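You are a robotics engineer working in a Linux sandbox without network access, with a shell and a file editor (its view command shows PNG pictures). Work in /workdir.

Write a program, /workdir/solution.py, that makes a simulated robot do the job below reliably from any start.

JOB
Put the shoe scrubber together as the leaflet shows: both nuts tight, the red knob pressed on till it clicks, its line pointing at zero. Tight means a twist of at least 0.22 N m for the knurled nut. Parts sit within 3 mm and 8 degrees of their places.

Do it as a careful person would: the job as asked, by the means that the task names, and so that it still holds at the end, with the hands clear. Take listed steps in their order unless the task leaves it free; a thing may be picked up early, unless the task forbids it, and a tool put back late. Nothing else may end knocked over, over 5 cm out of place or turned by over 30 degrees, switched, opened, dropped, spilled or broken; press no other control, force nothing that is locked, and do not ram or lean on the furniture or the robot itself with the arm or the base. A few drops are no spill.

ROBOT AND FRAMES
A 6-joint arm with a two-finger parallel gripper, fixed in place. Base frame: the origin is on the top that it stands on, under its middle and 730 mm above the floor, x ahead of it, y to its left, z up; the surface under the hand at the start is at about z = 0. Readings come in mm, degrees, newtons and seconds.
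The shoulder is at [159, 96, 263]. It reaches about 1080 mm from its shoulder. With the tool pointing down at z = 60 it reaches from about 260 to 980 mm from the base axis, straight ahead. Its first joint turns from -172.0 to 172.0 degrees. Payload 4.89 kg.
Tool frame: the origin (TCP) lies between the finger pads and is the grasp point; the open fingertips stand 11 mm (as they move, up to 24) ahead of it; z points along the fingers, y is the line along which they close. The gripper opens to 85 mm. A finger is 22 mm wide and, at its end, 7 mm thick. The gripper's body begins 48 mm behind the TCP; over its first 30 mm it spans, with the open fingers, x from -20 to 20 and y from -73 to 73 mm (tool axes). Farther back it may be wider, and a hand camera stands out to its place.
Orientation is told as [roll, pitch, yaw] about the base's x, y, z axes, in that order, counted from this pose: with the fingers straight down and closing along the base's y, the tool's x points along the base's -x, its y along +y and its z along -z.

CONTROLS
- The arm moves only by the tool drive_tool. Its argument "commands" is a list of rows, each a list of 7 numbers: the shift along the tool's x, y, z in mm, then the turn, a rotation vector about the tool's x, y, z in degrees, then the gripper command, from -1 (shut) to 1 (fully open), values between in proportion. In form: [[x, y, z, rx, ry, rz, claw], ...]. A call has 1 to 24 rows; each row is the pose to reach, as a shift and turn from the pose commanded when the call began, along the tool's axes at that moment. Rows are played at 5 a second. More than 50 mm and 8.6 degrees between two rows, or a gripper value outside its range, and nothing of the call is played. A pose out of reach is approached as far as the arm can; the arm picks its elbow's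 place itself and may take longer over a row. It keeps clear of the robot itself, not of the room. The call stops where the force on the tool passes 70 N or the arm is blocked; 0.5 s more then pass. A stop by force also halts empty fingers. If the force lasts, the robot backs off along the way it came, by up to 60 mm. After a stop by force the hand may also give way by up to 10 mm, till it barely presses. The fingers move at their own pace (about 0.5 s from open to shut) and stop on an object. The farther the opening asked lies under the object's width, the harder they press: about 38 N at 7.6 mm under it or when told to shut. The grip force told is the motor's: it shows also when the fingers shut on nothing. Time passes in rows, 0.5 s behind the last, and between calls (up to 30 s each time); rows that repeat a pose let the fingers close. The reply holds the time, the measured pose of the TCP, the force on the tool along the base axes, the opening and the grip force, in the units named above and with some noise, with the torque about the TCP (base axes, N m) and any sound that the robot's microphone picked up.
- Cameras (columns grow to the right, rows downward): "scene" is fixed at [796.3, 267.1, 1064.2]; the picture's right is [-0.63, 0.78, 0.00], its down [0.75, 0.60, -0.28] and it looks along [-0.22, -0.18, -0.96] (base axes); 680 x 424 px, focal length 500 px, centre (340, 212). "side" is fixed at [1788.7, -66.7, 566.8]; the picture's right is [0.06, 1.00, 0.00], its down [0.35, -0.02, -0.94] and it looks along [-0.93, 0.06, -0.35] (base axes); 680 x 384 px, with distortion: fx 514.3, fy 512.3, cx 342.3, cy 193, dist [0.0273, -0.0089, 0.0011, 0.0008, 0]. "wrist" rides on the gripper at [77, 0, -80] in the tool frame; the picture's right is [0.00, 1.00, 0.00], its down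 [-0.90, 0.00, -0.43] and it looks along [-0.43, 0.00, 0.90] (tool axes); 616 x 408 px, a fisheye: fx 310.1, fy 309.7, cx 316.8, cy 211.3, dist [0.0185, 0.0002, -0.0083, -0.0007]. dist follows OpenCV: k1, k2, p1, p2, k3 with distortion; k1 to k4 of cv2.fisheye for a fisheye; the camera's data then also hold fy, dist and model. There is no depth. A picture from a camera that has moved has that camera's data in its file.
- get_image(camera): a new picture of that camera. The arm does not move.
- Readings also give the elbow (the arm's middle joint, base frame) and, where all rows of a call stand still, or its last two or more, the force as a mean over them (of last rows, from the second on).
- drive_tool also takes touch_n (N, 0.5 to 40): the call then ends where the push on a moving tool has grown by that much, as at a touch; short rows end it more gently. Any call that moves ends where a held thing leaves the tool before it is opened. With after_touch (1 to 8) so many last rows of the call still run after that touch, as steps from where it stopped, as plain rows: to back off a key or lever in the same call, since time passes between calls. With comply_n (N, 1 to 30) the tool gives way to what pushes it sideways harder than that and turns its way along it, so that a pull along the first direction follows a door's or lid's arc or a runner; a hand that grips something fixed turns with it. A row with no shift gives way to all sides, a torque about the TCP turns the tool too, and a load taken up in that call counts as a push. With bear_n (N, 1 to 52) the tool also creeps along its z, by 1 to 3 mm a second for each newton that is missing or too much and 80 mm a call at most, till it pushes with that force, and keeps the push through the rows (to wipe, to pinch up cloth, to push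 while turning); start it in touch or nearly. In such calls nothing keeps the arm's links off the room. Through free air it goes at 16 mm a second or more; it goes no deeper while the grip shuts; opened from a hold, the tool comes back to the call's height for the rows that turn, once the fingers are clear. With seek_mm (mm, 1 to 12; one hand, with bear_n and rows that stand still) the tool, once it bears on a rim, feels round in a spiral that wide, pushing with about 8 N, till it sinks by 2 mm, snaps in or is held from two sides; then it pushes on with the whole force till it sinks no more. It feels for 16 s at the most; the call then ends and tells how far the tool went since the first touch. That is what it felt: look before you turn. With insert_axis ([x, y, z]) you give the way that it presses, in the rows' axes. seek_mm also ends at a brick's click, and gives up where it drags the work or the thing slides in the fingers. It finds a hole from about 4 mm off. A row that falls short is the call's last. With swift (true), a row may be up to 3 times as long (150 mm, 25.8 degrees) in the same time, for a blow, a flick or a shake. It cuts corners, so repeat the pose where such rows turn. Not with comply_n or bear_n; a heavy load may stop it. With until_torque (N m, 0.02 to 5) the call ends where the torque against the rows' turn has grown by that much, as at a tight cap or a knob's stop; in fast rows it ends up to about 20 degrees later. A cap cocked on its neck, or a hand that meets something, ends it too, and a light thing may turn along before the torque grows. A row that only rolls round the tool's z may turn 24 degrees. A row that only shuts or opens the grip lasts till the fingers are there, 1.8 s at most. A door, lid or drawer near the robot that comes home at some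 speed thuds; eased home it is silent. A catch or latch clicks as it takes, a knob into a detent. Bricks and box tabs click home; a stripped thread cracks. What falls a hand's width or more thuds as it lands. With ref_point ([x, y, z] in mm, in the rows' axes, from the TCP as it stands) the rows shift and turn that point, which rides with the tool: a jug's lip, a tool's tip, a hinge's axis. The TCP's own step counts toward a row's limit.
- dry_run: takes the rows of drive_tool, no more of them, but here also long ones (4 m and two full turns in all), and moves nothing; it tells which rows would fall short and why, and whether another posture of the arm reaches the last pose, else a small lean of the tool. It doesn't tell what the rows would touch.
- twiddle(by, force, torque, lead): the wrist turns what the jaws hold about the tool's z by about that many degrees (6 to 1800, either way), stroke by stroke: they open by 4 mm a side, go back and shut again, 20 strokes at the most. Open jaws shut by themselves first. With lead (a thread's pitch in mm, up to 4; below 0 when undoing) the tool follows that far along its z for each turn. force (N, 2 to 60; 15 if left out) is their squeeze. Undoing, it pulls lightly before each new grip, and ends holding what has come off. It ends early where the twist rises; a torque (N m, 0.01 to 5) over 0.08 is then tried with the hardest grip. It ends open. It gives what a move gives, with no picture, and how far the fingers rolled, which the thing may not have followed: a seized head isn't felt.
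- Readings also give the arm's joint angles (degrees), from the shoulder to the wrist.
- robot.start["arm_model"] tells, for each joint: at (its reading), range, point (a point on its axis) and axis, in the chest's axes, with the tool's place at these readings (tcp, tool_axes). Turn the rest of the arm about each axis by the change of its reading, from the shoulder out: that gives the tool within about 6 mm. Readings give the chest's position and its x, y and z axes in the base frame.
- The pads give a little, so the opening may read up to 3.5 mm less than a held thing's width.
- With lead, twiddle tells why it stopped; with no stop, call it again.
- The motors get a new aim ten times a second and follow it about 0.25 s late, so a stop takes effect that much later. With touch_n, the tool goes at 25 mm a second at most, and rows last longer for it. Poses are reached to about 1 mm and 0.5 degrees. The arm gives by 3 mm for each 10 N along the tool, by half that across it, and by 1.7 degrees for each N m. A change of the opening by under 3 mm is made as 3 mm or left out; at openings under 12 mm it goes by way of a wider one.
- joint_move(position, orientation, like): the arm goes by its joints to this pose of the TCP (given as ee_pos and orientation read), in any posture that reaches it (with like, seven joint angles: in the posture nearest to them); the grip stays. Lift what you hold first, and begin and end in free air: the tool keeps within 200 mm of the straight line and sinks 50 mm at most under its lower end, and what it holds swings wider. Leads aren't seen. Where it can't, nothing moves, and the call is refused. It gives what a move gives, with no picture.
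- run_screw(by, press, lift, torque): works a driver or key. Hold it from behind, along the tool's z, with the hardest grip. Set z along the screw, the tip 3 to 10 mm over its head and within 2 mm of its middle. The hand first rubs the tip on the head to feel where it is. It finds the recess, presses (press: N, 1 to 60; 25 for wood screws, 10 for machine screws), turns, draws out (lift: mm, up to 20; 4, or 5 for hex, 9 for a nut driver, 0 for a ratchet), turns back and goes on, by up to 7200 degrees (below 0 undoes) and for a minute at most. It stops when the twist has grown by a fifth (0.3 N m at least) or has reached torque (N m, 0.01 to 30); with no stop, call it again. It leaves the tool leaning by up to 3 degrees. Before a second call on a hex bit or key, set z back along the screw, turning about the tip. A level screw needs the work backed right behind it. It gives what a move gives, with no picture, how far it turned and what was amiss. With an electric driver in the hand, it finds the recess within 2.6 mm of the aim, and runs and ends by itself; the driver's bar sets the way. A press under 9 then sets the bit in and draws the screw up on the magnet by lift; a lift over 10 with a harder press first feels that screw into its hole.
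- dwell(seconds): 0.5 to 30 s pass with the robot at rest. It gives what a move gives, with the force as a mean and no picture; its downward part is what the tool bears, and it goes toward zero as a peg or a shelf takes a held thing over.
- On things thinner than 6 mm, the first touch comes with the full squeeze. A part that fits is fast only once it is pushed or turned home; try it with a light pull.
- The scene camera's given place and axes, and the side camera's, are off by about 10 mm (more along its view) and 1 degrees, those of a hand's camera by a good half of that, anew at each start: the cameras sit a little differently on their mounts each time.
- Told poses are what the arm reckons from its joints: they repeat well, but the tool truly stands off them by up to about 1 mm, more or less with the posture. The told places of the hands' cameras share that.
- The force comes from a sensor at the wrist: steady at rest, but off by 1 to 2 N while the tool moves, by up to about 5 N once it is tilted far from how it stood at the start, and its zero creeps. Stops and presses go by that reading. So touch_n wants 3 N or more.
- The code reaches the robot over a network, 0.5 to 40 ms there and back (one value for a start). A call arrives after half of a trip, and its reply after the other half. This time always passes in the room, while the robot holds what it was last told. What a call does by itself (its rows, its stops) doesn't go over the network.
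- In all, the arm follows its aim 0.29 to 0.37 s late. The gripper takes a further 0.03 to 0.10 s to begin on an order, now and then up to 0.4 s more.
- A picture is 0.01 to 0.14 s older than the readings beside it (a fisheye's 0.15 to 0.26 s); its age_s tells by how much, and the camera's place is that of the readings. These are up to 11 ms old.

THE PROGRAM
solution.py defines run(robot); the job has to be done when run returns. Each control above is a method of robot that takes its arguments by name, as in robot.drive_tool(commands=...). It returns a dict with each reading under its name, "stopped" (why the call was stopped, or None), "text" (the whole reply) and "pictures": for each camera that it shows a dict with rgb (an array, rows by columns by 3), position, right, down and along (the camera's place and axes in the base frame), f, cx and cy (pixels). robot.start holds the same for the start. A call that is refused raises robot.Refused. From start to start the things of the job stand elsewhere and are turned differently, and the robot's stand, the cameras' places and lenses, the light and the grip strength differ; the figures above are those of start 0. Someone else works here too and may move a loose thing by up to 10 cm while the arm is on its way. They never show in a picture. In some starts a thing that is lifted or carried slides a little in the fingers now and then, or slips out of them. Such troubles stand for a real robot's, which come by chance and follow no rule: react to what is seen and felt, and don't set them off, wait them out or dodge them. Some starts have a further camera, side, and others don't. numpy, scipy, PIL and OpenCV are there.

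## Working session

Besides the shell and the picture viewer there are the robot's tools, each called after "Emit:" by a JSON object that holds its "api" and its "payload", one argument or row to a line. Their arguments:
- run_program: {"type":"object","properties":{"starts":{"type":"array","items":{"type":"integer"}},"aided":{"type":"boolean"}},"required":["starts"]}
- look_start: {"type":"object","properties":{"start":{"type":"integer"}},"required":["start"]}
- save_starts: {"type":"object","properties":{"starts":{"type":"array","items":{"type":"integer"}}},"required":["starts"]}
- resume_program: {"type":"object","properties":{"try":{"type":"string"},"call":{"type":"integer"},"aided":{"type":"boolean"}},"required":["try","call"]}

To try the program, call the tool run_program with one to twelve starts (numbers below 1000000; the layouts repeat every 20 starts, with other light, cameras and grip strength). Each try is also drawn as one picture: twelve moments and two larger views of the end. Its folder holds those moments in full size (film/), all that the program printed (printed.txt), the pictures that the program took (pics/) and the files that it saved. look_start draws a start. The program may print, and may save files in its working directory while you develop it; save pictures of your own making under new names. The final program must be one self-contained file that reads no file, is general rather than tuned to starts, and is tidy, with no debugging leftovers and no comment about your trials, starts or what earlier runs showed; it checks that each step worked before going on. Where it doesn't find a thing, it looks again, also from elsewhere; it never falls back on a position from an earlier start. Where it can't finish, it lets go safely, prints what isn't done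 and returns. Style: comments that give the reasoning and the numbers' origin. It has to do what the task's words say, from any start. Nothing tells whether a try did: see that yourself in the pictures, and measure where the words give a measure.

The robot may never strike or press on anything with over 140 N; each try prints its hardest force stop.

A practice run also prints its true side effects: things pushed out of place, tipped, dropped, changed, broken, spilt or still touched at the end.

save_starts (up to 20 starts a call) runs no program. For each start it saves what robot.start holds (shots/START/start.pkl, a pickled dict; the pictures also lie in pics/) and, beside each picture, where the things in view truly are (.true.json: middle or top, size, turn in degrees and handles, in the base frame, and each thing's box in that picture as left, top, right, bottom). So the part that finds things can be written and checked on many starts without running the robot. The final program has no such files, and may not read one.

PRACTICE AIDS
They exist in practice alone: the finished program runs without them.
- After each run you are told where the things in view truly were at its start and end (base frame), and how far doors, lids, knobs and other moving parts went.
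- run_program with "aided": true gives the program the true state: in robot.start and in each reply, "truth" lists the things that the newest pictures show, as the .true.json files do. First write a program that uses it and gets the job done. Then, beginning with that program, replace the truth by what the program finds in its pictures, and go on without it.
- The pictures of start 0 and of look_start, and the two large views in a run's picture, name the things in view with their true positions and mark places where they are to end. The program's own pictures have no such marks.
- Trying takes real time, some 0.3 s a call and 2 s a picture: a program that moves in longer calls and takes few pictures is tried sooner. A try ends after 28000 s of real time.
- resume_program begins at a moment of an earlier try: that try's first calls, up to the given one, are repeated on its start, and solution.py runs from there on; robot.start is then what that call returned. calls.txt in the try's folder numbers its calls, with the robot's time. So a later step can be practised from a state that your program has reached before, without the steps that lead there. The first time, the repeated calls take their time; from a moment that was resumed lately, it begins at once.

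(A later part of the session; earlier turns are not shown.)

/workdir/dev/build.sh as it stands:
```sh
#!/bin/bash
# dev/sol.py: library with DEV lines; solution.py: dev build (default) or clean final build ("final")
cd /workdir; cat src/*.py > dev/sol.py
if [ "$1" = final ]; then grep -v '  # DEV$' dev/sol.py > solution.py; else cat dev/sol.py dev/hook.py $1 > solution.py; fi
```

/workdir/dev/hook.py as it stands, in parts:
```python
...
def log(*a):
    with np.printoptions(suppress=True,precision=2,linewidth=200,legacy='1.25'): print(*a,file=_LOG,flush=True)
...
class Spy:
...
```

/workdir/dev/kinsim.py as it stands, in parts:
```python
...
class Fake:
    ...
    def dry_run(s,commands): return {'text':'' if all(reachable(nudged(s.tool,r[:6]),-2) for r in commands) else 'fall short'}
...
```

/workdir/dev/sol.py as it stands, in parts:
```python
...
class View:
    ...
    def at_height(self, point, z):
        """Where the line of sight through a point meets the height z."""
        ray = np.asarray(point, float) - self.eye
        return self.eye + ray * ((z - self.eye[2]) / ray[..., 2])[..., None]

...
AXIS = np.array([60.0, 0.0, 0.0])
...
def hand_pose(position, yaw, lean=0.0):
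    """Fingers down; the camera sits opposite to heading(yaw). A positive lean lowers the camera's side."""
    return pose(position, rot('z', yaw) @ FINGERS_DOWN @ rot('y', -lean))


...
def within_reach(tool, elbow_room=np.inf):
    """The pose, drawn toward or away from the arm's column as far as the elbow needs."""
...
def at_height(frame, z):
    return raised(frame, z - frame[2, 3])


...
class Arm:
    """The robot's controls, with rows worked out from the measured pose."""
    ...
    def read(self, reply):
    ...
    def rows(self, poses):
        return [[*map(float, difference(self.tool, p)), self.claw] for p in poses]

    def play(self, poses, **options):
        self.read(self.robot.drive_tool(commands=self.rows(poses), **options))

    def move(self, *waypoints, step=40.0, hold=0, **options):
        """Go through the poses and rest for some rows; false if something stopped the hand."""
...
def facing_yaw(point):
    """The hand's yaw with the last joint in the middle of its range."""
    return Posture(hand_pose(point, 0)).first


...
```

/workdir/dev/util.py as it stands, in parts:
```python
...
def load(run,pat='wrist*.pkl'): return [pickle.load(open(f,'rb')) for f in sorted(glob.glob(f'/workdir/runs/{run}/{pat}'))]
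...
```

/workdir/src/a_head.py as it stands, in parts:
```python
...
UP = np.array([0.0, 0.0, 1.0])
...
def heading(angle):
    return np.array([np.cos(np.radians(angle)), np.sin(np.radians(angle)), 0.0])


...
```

```bash
cd /workdir; strip(){ sed -E "s/'stops so far': '[^']*',? ?//; s/; the commanded pos[^{]*//; s/ \{\}//"; }; grep -h "no room" runs/025_start1[135]8/log.txt | strip | cut -c1-420; grep -h "twidd" runs/025_start166/log.txt | head -3 | strip | cut -c1-420; echo; sed -n 190,197p runs/025_start138/log.txt | strip | cut -c1-330; echo; sed -n 427,434p runs/025_start138/log.txt | strip| cut -c1-330; echo; sed -n 596,640p runs/025_start138/log.txt | strip | cut -c1-230 | grep -v "  seen"
```

```text
  #367 twidd 0 {'by': 360, 'force': 15, 'torque': 0.2, 'lead': 1.25} t 618.5 [256.0, 43.3, 191.7] [0.0, 0.1, 125.3] F [0.42, 0.74, 0.55] Tz 0.0 w 33.2 47.2 j -29.4 -51.1 -154.6 STOP the wrist has no room to roll {'fingers rolled': 0.0, 'strokes': 0}
  #355 twidd 0 {'by': 360, 'force': 15, 'torque': 0.2, 'lead': 1.25} t 583.0 [257.0, 44.0, 191.4] [-0.1, -0.3, 125.7] F [-0.07, 0.32, -0.38] Tz -0.04 w 33.9 43.8 j -29.4 -50.6 -155.2 STOP the wrist has no room to roll {'fingers rolled': 0.0, 'strokes': 0}
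  #383 twidd 0 {'by': 360, 'force': 15, 'torque': 0.2, 'lead': 1.25} t 620.6 [258.5, 43.9, 191.2] [-0.1, 0.0, -147.3] F [-0.93, 1.25, 0.05] Tz -0.03 w 33.7 40.2 j -28.9 -49.9 118.4 STOP the wrist has no room to roll {'fingers rolled': 0.0, 'strokes': 0}
  #293 twidd 0 {'by': 360, 'force': 15, 'torque': 0.2, 'lead': 1.25} t 505.2 [504.0, 374.8, 190.8] [0.2, 0.3, -108.0] F [0.24, -1.05, -0.28] Tz 0.01 w 50.5 0.1 j 26.8 20.1 134.8  {'fingers rolled': 360.0, 'strokes': 3}
  #296 twidd 0 {'by': 360, 'force': 15, 'torque': 0.2, 'lead': 1.25} t 531.9 [504.6, 374.4, 189.2] [-0.2, -0.1, -107.9] F [-0.1, -0.57, 0.47] Tz 0.02 w 50.5 0.1 j 26.8 20.5 134.7  {'fingers rolled': 360.0, 'strokes': 3}
  #299 twidd 0 {'by': 360, 'force': 15, 'torque': 0.2, 'lead': 1.25} t 559.6 [504.5, 374.7, 189.0] [-0.1, -0.1, -107.8] F [-0.1, -0.54, 0.3] Tz 0.02 w 50.5 0.0 j 26.8 20.5 134.6  {'fingers rolled': 360.0, 'strokes': 3}

  #126 drive 20 {'touch_n': 15} t 223.0 [262.4, 44.6, 205.6] [0.2, 12.8, 7.2] F [-0.2, -1.4, -0.6] Tz -0.05 w 44.4 0.0 j -19.8 -33.5 -26.4 
  #127 drive 6 {'touch_n': 15} t 224.8 [262.4, 44.7, 224.2] [0.2, 12.8, 7.2] F [-0.05, -1.16, -0.95] Tz -0.06 w 44.4 0.0 j -19.8 -35.1 -26.4 
  #128 drive 4  t 226.2 [261.9, 44.7, 235.3] [0.3, 12.8, 7.2] F [-0.27, -1.12, -0.8] Tz -0.04 w 44.4 0.1 j -19.9 -36.0 -26.5 
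  #129 drive 4  t 228.0 [262.0, 44.7, 235.3] [0.3, 12.8, 7.2] F [-0.21, -1.15, -0.92] Tz -0.03 w 84.7 0.1 j -19.9 -35.9 -26.5 
  #130 drive 11  t 230.0 [263.0, 45.4, 232.4] [-0.2, 0.3, 37.4] F [0.1, 0.3, 0.3] Tz 0.01 w 84.7 0.1 j -27.0 -50.4 -64.4  {'out of reach, approached as far as the arm can': "row 7 (row 7: the arm would meet the robot's body; short by 28.0 mm and 1.0 degrees)", }
  #131 drive 3  t 231.2 [262.6, 44.2, 235.4] [0.2, 7.5, 19.4] F [0.3, -0.5, -0.9] Tz -0.02 w 84.7 0.1 j -21.2 -41.6 -40.3 
TROUBLE the arm was held up on its way
  #132 drive 4  t 232.6 [262.5, 44.3, 235.4] [0.2, 7.4, 19.5] F [0.26, -0.35, -0.58] Tz -0.01 w 84.7 0.0 j -21.2 -41.7 -40.4 

lower 150.57433622702123 True
  #274 drive 4  t 454.8 [260.3, 44.4, 163.6] [0.2, 6.2, 32.4] F [-0.47, -0.25, -0.34] Tz 0.0 w 44.4 0.0 j -21.0 -36.7 -53.2 
  #275 drive 18 {'touch_n': 15} t 459.0 [260.1, 44.3, 235.0] [0.2, 6.2, 32.4] F [-0.36, -0.61, -0.89] Tz -0.03 w 44.4 0.0 j -21.1 -43.9 -53.3 
  #276 drive 4  t 460.6 [260.2, 44.3, 234.9] [0.2, 6.2, 32.4] F [-0.31, -0.6, -0.91] Tz -0.01 w 85.3 0.1 j -21.1 -43.9 -53.3 
  #277 drive 7  t 462.1 [257.7, 44.3, 235.1] [0.4, 1.9, 36.0] F [-0.2, -0.2, -0.2] Tz -0.02 w 85.3 0.1 j -26.3 -49.8 -62.3  {'out of reach, approached as far as the arm can': "row 4 (row 4: the arm would meet the robot's body; short by 15.0 mm and 3.0 degrees)", }
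  #278 drive 5  t 462.9 [257.8, 44.2, 235.1] [0.4, 2.0, 36.0] F [-0.2, -0.3, -0.6] Tz -0.01 w 85.3 0.1 j -26.3 -49.8 -62.3  {'out of reach, approached as far as the arm can': "row 1 (row 1: the arm would meet the robot's body; short by 8.0 mm and 1.0 degrees)", }
  #279 drive 2  t 463.9 [260.2, 44.3, 234.9] [0.2, 6.1, 32.4] F [-0.5, -0.3, -0.6] Tz -0.01 w 85.3 0.1 j -21.2 -44.0 -53.5 
TROUBLE the arm was held up on its way

TROUBLE the nut would not come tight
  #392 drive 7  t 673.4 [257.1, 43.6, 234.7] [0.0, 0.1, 101.8] F [-0.15, -0.16, -0.48] Tz -0.01 w 48.1 0.0 j -29.0 -52.8 -130.8 
  #393 drive 20  t 678.0 [418.4, -1.3, 329.6] [0.2, 24.2, -17.4] F [-0.6, -2.0, -1.9] Tz -0.13 w 48.1 0.0 j -21.2 -5.1 -3.5 
  #394 drive 4  t 679.4 [417.9, -2.2, 329.6] [0.3, 24.2, -17.2] F [-0.29, -1.85, -1.83] Tz -0.13 w 48.1 0.1 j -21.3 -5.2 -3.7 
  #395 PIC wrist102
  #396 drive 8  t 681.7 [415.6, 94.6, 329.5] [-0.3, 23.8, -17.9] F [-0.06, -1.99, -1.77] Tz -0.15 w 48.1 0.1 j -8.8 -5.2 8.4 
  #397 PIC wrist103
refind_base [357.65  46.01  -0.41] -7.007275207736849 0.842809364548495 299
  #398 drive 4  t 683.9 [415.6, 94.6, 329.5] [-0.3, 23.8, -17.9] F [-0.14, -2.46, -1.78] Tz -0.15 w 48.1 0.1 j -8.8 -5.2 8.4 
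  #399 drive 4  t 685.5 [415.6, 94.6, 329.5] [-0.3, 23.8, -17.9] F [-0.17, -2.45, -1.73] Tz -0.15 w 84.7 0.0 j -8.8 -5.2 8.4 
  #400 drive 11  t 688.4 [268.5, 46.9, 241.7] [-0.1, -0.1, -52.0] F [-0.18, -0.32, -0.7] Tz 0.0 w 84.7 0.1 j -26.0 -49.1 26.1 
  #401 PIC wrist104
follow_base [ 0.53 -0.1   0.02  0.02] 0.65 131
seated knurled nut [ 0.2  -0.22  5.82 -0.  ] 0.85 52 ERR [ 0.4 -0.1 -1.6] yaw 0 tilt 0
  #402 drive 12  t 690.6 [258.4, 45.1, 241.4] [0.1, -0.1, -89.5] F [0.2, 0.3, -0.7] Tz 0.0 w 84.7 0.0 j -28.2 -52.5 61.3  {'out of reach, approached as far as the arm can': "row 8 (row 8: the arm would meet the robot's body; short
  #403 PIC wrist105
follow_base [-0.11  0.13  0.05 -0.04] 0.6 148
seated knurled nut [ 0.1   0.16 -0.88  0.  ] 0.15 52 ERR [ 0.2  0.5 -8.2] yaw 0 tilt 0
  #404 drive 22  t 694.7 [256.3, 44.6, 242.1] [0.0, 0.2, 27.2] F [0.3, -0.3, -0.7] Tz 0.0 w 84.7 0.0 j -28.7 -52.9 -56.0  {'out of reach, approached as far as the arm can': "row 17 (row 17: the arm would meet the robot's body; sho
  #405 PIC wrist106
follow_base [ 0.02 -0.34  0.03 -0.09] 1.0 69
seated knurled nut [ 0.11 -0.21  0.3  -0.  ] 0.15 52 ERR [ 0.2 -0.1 -7. ] yaw 0 tilt 0
  #406 drive 8  t 695.7 [256.3, 44.6, 242.0] [0.1, 0.2, 27.7] F [0.3, -0.3, -0.6] Tz 0.0 w 84.7 0.1 j -28.7 -52.9 -56.4  {'out of reach, approached as far as the arm can': "row 2 (row 2: the arm would meet the robot's body; short 
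  #407 drive 6  t 696.5 [256.3, 44.6, 242.0] [0.1, 0.2, 27.6] F [0.2, 0.0, -0.5] Tz 0.0 w 84.7 0.1 j -28.7 -52.9 -56.4  {'out of reach, approached as far as the arm can': "row 1 (row 1: the arm would meet the robot's body; short b
  #408 drive 4  t 698.5 [257.5, 44.3, 242.0] [0.1, 0.2, 27.6] F [0.15, -0.14, -0.59] Tz -0.01 w 0.0 35.7 j -28.7 -52.6 -56.3 
  #409 drive 6  t 700.4 [256.7, 44.3, 219.6] [-0.2, -0.2, 45.2] F [-0.06, 0.41, -0.43] Tz 0.0 w 0.0 35.9 j -29.1 -52.8 -74.3 
  #410 drive 13 {'touch_n': 12.0} t 701.4 [256.6, 44.1, 218.5] [-0.2, -0.2, 45.2] F [-0.3, 0.0, -0.3] Tz 0.0 w 0.0 35.0 j -29.1 -52.7 -74.3  {'out of reach, approached as far as the arm can': "row 2 (row 2: the arm would meet the 
  #411 drive 4  t 702.8 [256.4, 44.4, 233.8] [-0.2, -0.2, 45.2] F [-0.24, 0.13, -0.46] Tz -0.01 w 0.0 35.3 j -29.1 -53.4 -74.3 
  #412 drive 20  t 707.4 [312.2, -121.3, 330.2] [0.1, 12.1, -17.5] F [0.3, -0.9, -1.0] Tz -0.04 w 84.7 0.0 j -48.5 -25.6 -30.4 
  #413 drive 22  t 712.4 [218.3, -321.5, 330.5] [0.0, 23.8, -80.0] F [1.0, -0.18, -1.08] Tz 0.02 w 84.7 0.0 j -84.4 -5.3 -4.1 
  #414 PIC wrist107
  #415 drive 10  t 715.0 [300.6, -275.5, 330.0] [-0.1, 24.2, -80.4] F [0.96, -0.43, -1.12] Tz 0.01 w 84.7 0.1 j -72.6 -5.2 7.1 
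  #416 PIC wrist108
  #417 dry every row is in reach
grip knurled nut 14 285 0
  #418 dry every row is in reach
  #419 drive 13  t 720.4 [294.4, -253.9, 148.0] [0.1, -0.3, -75.0] F [-0.15, -0.03, -0.21] Tz -0.01 w 84.7 0.1 j -70.2 -5.3 4.8 
  #420 PIC wrist109
measure [ 241.77 -261.84   25.08] -0.0 0.78 tilted 1.7 0.76 newest 0.92 ERR [-0.2  0.2 -0.9] yaw 0 tilt 0
  #421 dry every row is in reach
grip knurled nut 14 285 0
```

```bash
cd /workdir; strip(){ sed -E "s/'stops so far': '[^']*',? ?//; s/; the commanded pos[^{]*//; s/ \{\}//"; }; sed -n 113,120p runs/025_start138/log.txt | strip | cut -c1-250; sed -n 207,214p runs/025_start172/log.txt | strip | cut -c1-250; sed -n 116,123p runs/025_start118/log.txt | strip | cut -c1-250; grep -n "Kind('" tmp/src_ctx5a/g_bench.py | head -3
```

```text
  #79 drive 10  t 138.6 [238.6, -201.6, 63.1] [-0.1, 11.9, -104.9] F [0.67, 0.08, 0.17] Tz 0.02 w 52.5 0.1 j -82.9 4.6 21.6  
  #80 PIC wrist026
measure [ 242.29 -189.87   18.39] -15.0 0.82 tilted 0.1 0.81 newest 0.8 ERR [0.3 0.1 0.4] yaw 0 tilt 0
  #81 drive 7 {'touch_n': 10} t 140.8 [241.4, -194.5, 31.5] [-0.1, 12.0, -105.3] F [0.3, 0.3, 0.7] Tz 0.0 w 52.5 0.1 j -82.2 14.3 22.7  
  #82 drive 4  t 143.5 [241.0, -194.9, 32.0] [-0.1, 12.0, -105.4] F [0.39, 0.58, 4.16] Tz 0.03 w 29.9 44.2 j -82.3 14.1 22.6 STOP stopped in row 4: the force on the tool passed its limit at 70 N (the readings are from af
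  #83 PIC wrist027
gripped [ 0.8   0.12 -0.   -0.    0.   -0.5 ] 0.73 ERR [1.1 0.  0.4] yaw -1 tilt 0
  #84 drive 8  t 146.6 [238.5, -205.4, 81.9] [0.0, 11.9, -104.9] F [0.69, 0.55, -0.08] Tz 0.0 w 29.9 44.1 j -83.1 -0.4 21.4 
  #127 drive 10 {'touch_n': 15} t 222.0 [297.4, -161.7, 74.4] [-0.2, 5.9, -60.2] F [0.44, -0.13, 0.13] Tz 0.02 w 51.9 0.2 j -61.7 3.9 -1.5  
  #128 PIC wrist043
measure [ 294.85 -156.25   29.54] 9.3 0.78 tilted 0.6 0.76 newest 0.79 ERR [-0.1 -0.2 -0.5] yaw 0 tilt 0
  #129 drive 7 {'touch_n': 10} t 224.2 [296.3, -157.8, 41.8] [0.4, 6.3, -60.2] F [0.3, -0.1, 0.4] Tz 0.01 w 51.9 0.1 j -62.1 13.2 -1.9  
  #130 drive 4  t 227.3 [296.8, -158.4, 42.4] [0.2, 6.3, -60.2] F [0.11, 0.61, 5.24] Tz -0.01 w 32.0 40.8 j -61.8 13.0 -1.6 STOP stopped in row 4: the force on the tool passed its limit at 83 N (the readings are from af
  #131 PIC wrist044
gripped [ 0.88 -0.43 -0.   -0.    0.    0.5 ] 0.68 ERR [-0.2 -0.5 -0.5] yaw -0 tilt 0
  #132 drive 8  t 230.7 [299.2, -162.8, 92.9] [0.2, 5.6, -60.1] F [0.02, 0.31, -0.81] Tz -0.01 w 32.0 40.7 j -61.9 -0.9 -1.7 
  #83 drive 10  t 157.0 [238.7, -201.0, 63.1] [0.1, 11.9, -104.7] F [-0.62, -0.25, 0.52] Tz 0.0 w 52.0 0.1 j -82.9 4.5 21.3  
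  #84 PIC wrist028
measure [ 242.   -189.6    18.11] -15.0 0.86 tilted 1.1 0.86 newest 0.89 ERR [0.  0.4 0.1] yaw -0 tilt 0
  #85 drive 7 {'touch_n': 10} t 159.1 [240.2, -194.2, 31.2] [0.0, 12.0, -105.2] F [-0.3, -0.3, 0.6] Tz 0.01 w 52.0 0.1 j -82.5 14.3 22.2  
  #86 drive 4  t 160.8 [240.4, -194.6, 32.0] [0.0, 12.1, -105.2] F [-0.51, 0.08, 4.2] Tz -0.01 w 30.0 46.7 j -82.5 14.1 22.2 STOP stopped in row 3: the force on the tool passed its limit at 70 N (the readings are from af
  #87 PIC wrist029
gripped [-0.25 -0.43  0.01 -0.   -0.   -0.24] 0.72 ERR [-0.4  0.   0.1] yaw -0 tilt 0
  #88 drive 8  t 163.1 [237.8, -204.0, 80.3] [0.0, 12.0, -105.2] F [-0.31, -0.06, 0.36] Tz 0.0 w 30.0 46.5 j -83.3 -0.2 21.4 
25:COLLAR = Kind('seal collar', collar_edges, collar_score, 25, 14, 30, 8, 90)
26:BLUE = Kind('blue brush disc', disc_edges, coloured_disc_score('blue'), 41, 26, 30, 10, 90)
27:YELLOW = Kind('yellow brush disc', disc_edges, coloured_disc_score('yellow'), 41, 26, 30, 10, 90)
```

```bash
cd /workdir/dev
cat > exs.py <<'E'

def run(robot):
    import pickle
    robot=Spy(robot); arm=Arm(robot)
    def P(r,z,last,lean=0):
        at=AXIS+r*heading(12)+z*UP
        t=hand_pose(at,facing_yaw(at)-last,0)
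        return t
    arm.move(within_reach(at_height(arm.tool,330)))
    arm.move(P(300,330,-165)); arm.move(P(240,300,-165),hold=3)
    out={}
    lasts=list(range(-165,166,15))
    for claw in (1.0,-0.2):
      arm.claw=claw; arm.play([arm.tool]*4)
      for r in (197,203,209,215,222,230,240,255):
        for z in (130,160,185,210,235,260):
            if claw<0 and r not in (203,215): continue
            t=robot.r.dry_run(commands=arm.rows([P(r,z,l) for l in lasts]))
            out[claw,r,z]={k:v for k,v in t.items() if k not in ('pictures','truth')}
    pickle.dump(out,open('scan.pkl','wb'))
    print(out[1.0,203,185]['text'][:1500])
E
./build.sh dev/exs.py
```

```text
(no output)
```

Emit:
{"api": "run_program", "payload": {
  "starts": [138],
  "aided": true
}}

```text
start 138: the program ran to its end; ended at 12 s after 66 calls; force stops 0; side effects: none; picture: runs/026_start138/film.png
truly, at the start (base frame, mm): scrubber base middle [324.0, 39.0, 82.0], turned -8.0 degrees; seal collar middle [317.0, -190.0, 11.0], turned -80.0 degrees; blue brush disc middle [346.0, 460.0, 17.0], turned -79.0 degrees; yellow brush disc middle [243.0, 355.0, 17.0], turned -99.0 degrees; white brush disc middle [413.0, -207.0, 17.0], turned -70.0 degrees; seal collar middle [242.0, -190.0, 11.0], turned -105.0 degrees; blue brush disc middle [413.0, -313.0, 17.0], turned -105.0 degrees; yellow brush disc middle [345.0, 354.0, 17.0], turned -86.0 degrees; white brush disc middle [244.0, 461.0, 17.0], turned -113.0 degrees; splash guard middle [437.0, 406.0, 59.0], turned -91.0 degrees; soap cup middle [317.0, -333.0, 27.0], turned -90.0 degrees; knurled nut middle [317.0, -262.0, 15.0], turned -90.0 degrees; knurled nut middle [242.0, -262.0, 15.0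], turned -90.0 degrees; speed knob middle [102.0, -309.0, 10.0], turned 166.0 degrees; shoe scrubber leaflet middle [650.0, 30.0, 133.0], turned -93.0 degrees; dark parts tray middle [335.0, -260.0, 6.0], turned -90.0 degrees
truly, at the end (base frame, mm): scrubber base middle [324.0, 39.0, 82.0], turned -8.0 degrees; seal collar middle [317.0, -190.0, 11.0], turned -80.0 degrees; blue brush disc middle [346.0, 460.0, 17.0], turned -79.0 degrees; yellow brush disc middle [243.0, 355.0, 17.0], turned -99.0 degrees; white brush disc middle [413.0, -207.0, 17.0], turned -70.0 degrees; seal collar middle [242.0, -190.0, 11.0], turned -105.0 degrees; blue brush disc middle [413.0, -313.0, 17.0], turned -105.0 degrees; yellow brush disc middle [345.0, 354.0, 17.0], turned -86.0 degrees; white brush disc middle [244.0, 461.0, 17.0], turned -113.0 degrees; splash guard middle [437.0, 406.0, 59.0], turned -91.0 degrees; soap cup middle [317.0, -333.0, 27.0], turned -90.0 degrees; knurled nut middle [317.0, -262.0, 15.0], turned -90.0 degrees; knurled nut middle [242.0, -262.0, 15.0], turned -90.0 degrees; speed knob middle [102.0, -309.0, 10.0], turned 166.0 degrees; shoe scrubber leaflet middle [650.0, 30.0, 133.0], turned -93.0 degrees; dark parts tray middle [335.0, -260.0, 6.0], turned -90.0 degrees
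would fall short: row 5, 6, 7, 8, 9, 10, 11, 12, 13, 14, 15, 16, 17, 18, 19, 20, 21, 22, 23 (row 5: the arm would meet the robot's body; short by 0.0 mm and 16.0 degrees; another posture of the arm reaches the last pose)
```

```bash
cd /workdir/dev; cat > rs.py <<'E'
import pickle,re,sys
o=pickle.load(open(sys.argv[1]+'/scan.pkl','rb'))
lasts=list(range(-165,166,15))
rows={}
for (c,r,z),t in o.items():
    m=re.search(r'short: row ([\d, ]+) \(row \d+: ([^;]*); short by ([\d.]+) mm and ([\d.]+)',t['text'])
    if m:
        k=int(m.group(1).split(',')[0]); s=f"{lasts[k-1]-float(m.group(4)):5.0f}/{float(m.group(3)):<3.0f}{'b' if 'body' in m.group(2) else '?'}"
    else: s='   ok     '
    rows.setdefault((c,r),[]).append(s)
print('z 130 160 185 210 235 260')
for k,v in rows.items(): print(k,' '.join(v))
E
python rs.py ../runs/026_start138; grep -h "joints allow" -r ../runs/026_start138/calls.txt | head -3; head -5 ../runs/026_start138/calls.txt
```

```text
z 130 160 185 210 235 260
(1.0, 197)  -167/37 b  -166/11 b  -165/2  b  -130/0  b  -129/0  b  -122/0  b
(1.0, 203)  -166/34 b  -165/8  b  -121/0  b  -123/0  b  -122/0  b  -111/0  b
(1.0, 209)  -166/31 b  -165/4  b  -108/0  b  -113/0  b  -112/0  b  -154/2  ?
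(1.0, 215)  -166/28 b  -152/0  b   -27/0  b   -16/0  b  -154/2  ?  -154/2  ?
(1.0, 222)  -165/24 b   -23/0  b   -17/0  b  -154/2  ?  -154/2  ?  -154/2  ?
(1.0, 230)  -165/17 b  -154/2  ?  -154/2  ?  -154/2  ?  -154/2  ?  -154/2  ?
(1.0, 240)  -165/8  b  -124/1  ?  -124/1  ?  -124/1  ?  -124/1  ?  -124/1  ?
(1.0, 255)  -124/1  ?  -124/1  ?  -124/1  ?  -124/1  ?  -124/1  ?  -124/1  ?
(-0.2, 203)  -166/34 b  -165/8  b  -117/0  b  -112/0  b   -12/0  b  -154/2  ?
(-0.2, 215)  -166/28 b  -152/0  b   -27/0  b   -16/0  b  -154/2  ?  -154/2  ?
1 0.8 s drive_tool
2 5.4 s drive_tool
3 6.2 s drive_tool
4 7.8 s drive_tool
5 9.2 s drive_tool
```

```bash
cd /workdir/dev; python - <<'E'
import pickle
o=pickle.load(open('../runs/026_start138/scan.pkl','rb'))
for k in [(1.0,230,185),(1.0,255,185),(1.0,215,185),(1.0,215,235),(1.0,240,130),(-0.2,203,235)]: print(k,o[k]['text'][:400])
E
cat ../runs/026_start138/log.txt | cut -c1-200 | head; python - <<'E'
import pickle
s=pickle.load(open('/workdir/shots/18/start.pkl','rb')); print({k:v for k,v in s.items() if k not in('pictures','text')})
E
```

```text
(1.0, 230, 185) would fall short: row 13, 14, 15, 16, 17, 18, 19, 20, 21, 22, 23 (row 13: joint 6 at its end (1 is at the shoulder); short by 2.0 mm and 169.0 degrees; another posture of the arm reaches the last pose)
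(1.0, 255, 185) would fall short: row 14, 15, 16, 17, 18, 19, 20, 21, 22, 23 (row 14: joint 6 at its end (1 is at the shoulder); short by 1.0 mm and 154.0 degrees; another posture of the arm reaches the last pose)
(1.0, 215, 185) would fall short: row 11, 12, 13, 14, 15, 16, 17, 18, 19, 20, 21, 22, 23 (row 11: the arm would meet the robot's body; short by 0.0 mm and 12.0 degrees; another posture of the arm reaches the last pose)
(1.0, 215, 235) would fall short: row 13, 14, 15, 16, 17, 18, 19, 20, 21, 22, 23 (row 13: joint 6 at its end (1 is at the shoulder); short by 2.0 mm and 169.0 degrees; another posture of the arm reaches the last pose)
(1.0, 240, 130) would fall short: row 1, 2, 3, 4, 5, 6, 7, 8, 9, 10, 11, 12, 13, 14, 15, 16, 17, 18, 19, 20, 21, 22, 23 (row 1: the arm would meet the robot's body; short by 8.0 mm and 0.0 degrees; no clear posture reaches the last pose from here; it does with the tool turned by [-2.0, -15.0, 0.0] degrees about the base axes)
(-0.2, 203, 235) would fall short: row 12, 13, 14, 15, 16, 17, 18, 19, 20, 21, 22, 23 (row 12: the arm would meet the robot's body; short by 0.0 mm and 12.0 degrees; another posture of the arm reaches the last pose)
  #1 drive 1  t 0.8 [480.1, -80.2, 329.7] [0.0, 0.0, -0.1] F [0.0, 0.1, -0.5] Tz 0.0 w 85.3 0.0 j -29.1 -9.5 -29.0  
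  #2 drive 20  t 5.4 [360.7, 57.5, 330.3] [0.0, 0.1, 143.3] F [-0.2, -0.2, -0.1] Tz -0.01 w 85.3 0.1 j -15.1 -30.1 -158.5  
  #3 drive 1  t 6.2 [353.3, 63.0, 330.2] [0.0, 0.1, 150.8] F [-0.3, 0.0, -0.1] Tz 0.0 w 85.3 0.0 j -14.4 -31.2 -165.2  
  #4 drive 5  t 7.8 [294.9, 50.0, 299.5] [0.1, -0.2, 142.8] F [-0.18, -0.18, -0.31] Tz 0.01 w 85.3 0.2 j -21.9 -43.1 -164.7  
  #5 drive 4  t 9.2 [295.0, 50.0, 299.5] [0.1, -0.2, 142.8] F [0.38, 0.12, -0.17] Tz 0.0 w 85.3 0.2 j -21.9 -43.1 -164.7  
  #6 drive 4  t 11.7 [295.0, 50.0, 299.5] [0.1, -0.2, 142.8] F [0.39, 0.11, -0.19] Tz 0.01 w 33.9 0.0 j -21.9 -43.1 -164.7  
{'stopped': None, 'time': 0.0, 'ee_pos': [413.7, -122.1, 330.6], 'orientation': [0.0, 0.1, 0.0], 'force': [0.0, 0.0, 0.0], 'wrist_torque': [0.0, 0.0, 0.0], 'width': 85.2, 'finger_force': 0.0, 'joint angles': [-40.0, -17.9, 0.0, 121.9, 103.9, 90.0, -40.0], 'elbow': [-35.9, 88.9, 667.1], 'chest position': [-0.0, -0.0, 263.2], 'chest axes': [[1.0, -0.0002, 0.0], [0.0002, 1.0, 0.0], [0.0, 0.0, 1.0]], 'arm_model': {'at': [-40.01, -17.92, 0.0, 121.89, 103.93, 90.04, -39.99], 'range': [[-170.0, 170.0], [-95.0, 112.0], [0.0, 0.0], [2.0, 164.0], [-66.0, 273.0], [-170.0, 170.0], [-175.0, 175.0]], 'point': [[60.0, 0.0, 0.0], [148.7, 105.7, 0.0], [148.7, 105.7, 0.0], [-35.7, 89.4, 404.4], [255.7, -155.1, 309.8], [337.4, -57.8, 309.8], [413.9, -122.1, 209.7]], 'axis': [[0.0, 0.0, 1.0], [0.6429, 0.766, 0.0], [0.0, 0.0, 0.0], [0.6429, 0.766, 0.0], [-0.6429, -0.766, 0.0], [-0.766, 0.6429, 0.0007], [-0.001, -0.0001, -1.0]], 'slides': [False, False, False, False, False, False, False], 'tcp': [413.7, -122.2, 67.7], 'tool_axes': [[-1.0, 0.0002, 0.001], [0.0002, 1.0, -0.0001], [-0.001, -0.0001, -1.0]]}}
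```

```bash
cd /workdir/dev; cat > gz.py <<'E'
import re,glob,sys,numpy as np
rows=[]
for f in sorted(glob.glob('/workdir/runs/02[35]_start*/log.txt')):
    L=open(f).read().split('\n'); kind=None
    for i,l in enumerate(L):
        if l.startswith('grip '): kind=l.split()[1]; lean=float(l.split()[-1])
        if l.startswith('gripped') and kind in('seal','blue','yellow','white'):
            g=L[i-2]; p=L[i-3]
            F=lambda s: float(re.search(r'F \[[^,]*,[^,]*, ([^\]]*)\]',s).group(1))
            z=lambda s: float(re.search(r't [\d.]+ \[[^,]*,[^,]*, ([^\]]*)\]',s).group(1))
            m=[x for x in L[:i] if x.startswith('measure')][-1]
            top=float(re.search(r'\[\s*\S+\s+\S+\s+([^\]]*)\]',m).group(1)); e=re.search(r'ERR \[\s*\S+\s+\S+\s+([^\]]*)\]',m)
            top-=float(e.group(1)) if e else 0
            corner=top-(z(p)-23.7*np.cos(np.radians(lean))-11*np.sin(np.radians(abs(lean))))
            rows.append((kind=='seal',round(corner,1),lean,round(F(g)-F(p),1),round(z(g)-z(p),1),'STOP' in g))
for c in (True,False):
    r=sorted(x for x in rows if x[0]==c); print('collar' if c else 'disc',len(r)); print([x[1:] for x in r[-26:]])
E
python gz.py
```

```text
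collar 32
[(np.float64(7.7), 0.0, 0.0, 0.0, False), (np.float64(7.9), 0.0, 0.3, 0.0, False), (np.float64(8.0), 0.0, 0.4, 0.1, False), (np.float64(8.1), 0.0, -0.1, 0.2, False), (np.float64(8.1), 0.0, 0.0, 0.2, False), (np.float64(8.1), 0.0, 0.1, 0.2, False), (np.float64(8.2), 0.0, 0.1, 0.0, False), (np.float64(8.2), 0.0, 0.4, 0.1, False), (np.float64(8.3), 0.0, 0.2, 0.1, False), (np.float64(8.4), 0.0, 0.3, 0.1, False), (np.float64(8.7), 0.0, 0.5, 0.3, False), (np.float64(9.1), 0.0, 0.3, 0.1, False), (np.float64(9.4), 0.0, 0.2, 0.1, False), (np.float64(9.6), -12.0, 0.2, 0.1, False), (np.float64(9.7), -12.0, 0.2, 0.1, False), (np.float64(9.7), 0.0, 0.6, 0.0, False), (np.float64(10.1), 0.0, 0.5, 0.0, False), (np.float64(10.4), 0.0, -0.2, 0.1, False), (np.float64(11.2), 0.0, 0.1, 0.1, False), (np.float64(11.4), 0.0, 1.1, 0.4, False), (np.float64(11.7), -12.0, 3.5, 0.6, False), (np.float64(11.7), 0.0, 2.3, 0.8, False), (np.float64(12.0), -12.0, 3.5, 0.5, True), (np.float64(12.3), -12.0, 3.6, 0.8, True), (np.float64(12.5), -12.0, 3.9, 1.6, False), (np.float64(12.6), -12.0, 4.4, 1.2, False)]
disc 91
[(np.float64(12.1), -18.0, -0.1, 0.0, False), (np.float64(12.1), -6.0, 0.2, 0.0, False), (np.float64(12.1), -6.0, 0.3, 0.1, False), (np.float64(12.1), 0.0, 0.1, 0.3, False), (np.float64(12.1), 0.0, 0.3, -0.2, False), (np.float64(12.1), 18.0, 0.3, 0.2, False), (np.float64(12.2), -24.0, 0.4, 0.2, False), (np.float64(12.3), 0.0, 0.1, 0.0, False), (np.float64(12.3), 0.0, 0.2, 0.1, False), (np.float64(12.4), -24.0, 0.7, 0.1, False), (np.float64(12.4), -12.0, 0.6, 0.2, False), (np.float64(12.4), -12.0, 0.9, 0.4, False), (np.float64(12.4), -6.0, -0.1, 0.3, False), (np.float64(12.4), 18.0, 0.2, 0.3, False), (np.float64(12.5), -18.0, 0.7, 0.2, False), (np.float64(12.5), 0.0, 0.3, 0.1, False),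 (np.float64(12.6), 0.0, 0.3, 0.2, False), (np.float64(12.6), 12.0, 1.6, 0.5, False), (np.float64(12.8), -24.0, 3.6, 0.6, False), (np.float64(12.8), -12.0, 2.4, 0.6, False), (np.float64(12.9), -12.0, 0.3, 0.1, False), (np.float64(13.0), -6.0, 4.8, 0.6, True), (np.float64(13.1), -6.0, 3.6, 0.7, False), (np.float64(13.5), -12.0, 2.0, 0.9, False), (np.float64(13.7), -12.0, 2.5, 0.9, False), (np.float64(13.7), -6.0, 5.3, 1.4, False)]
```

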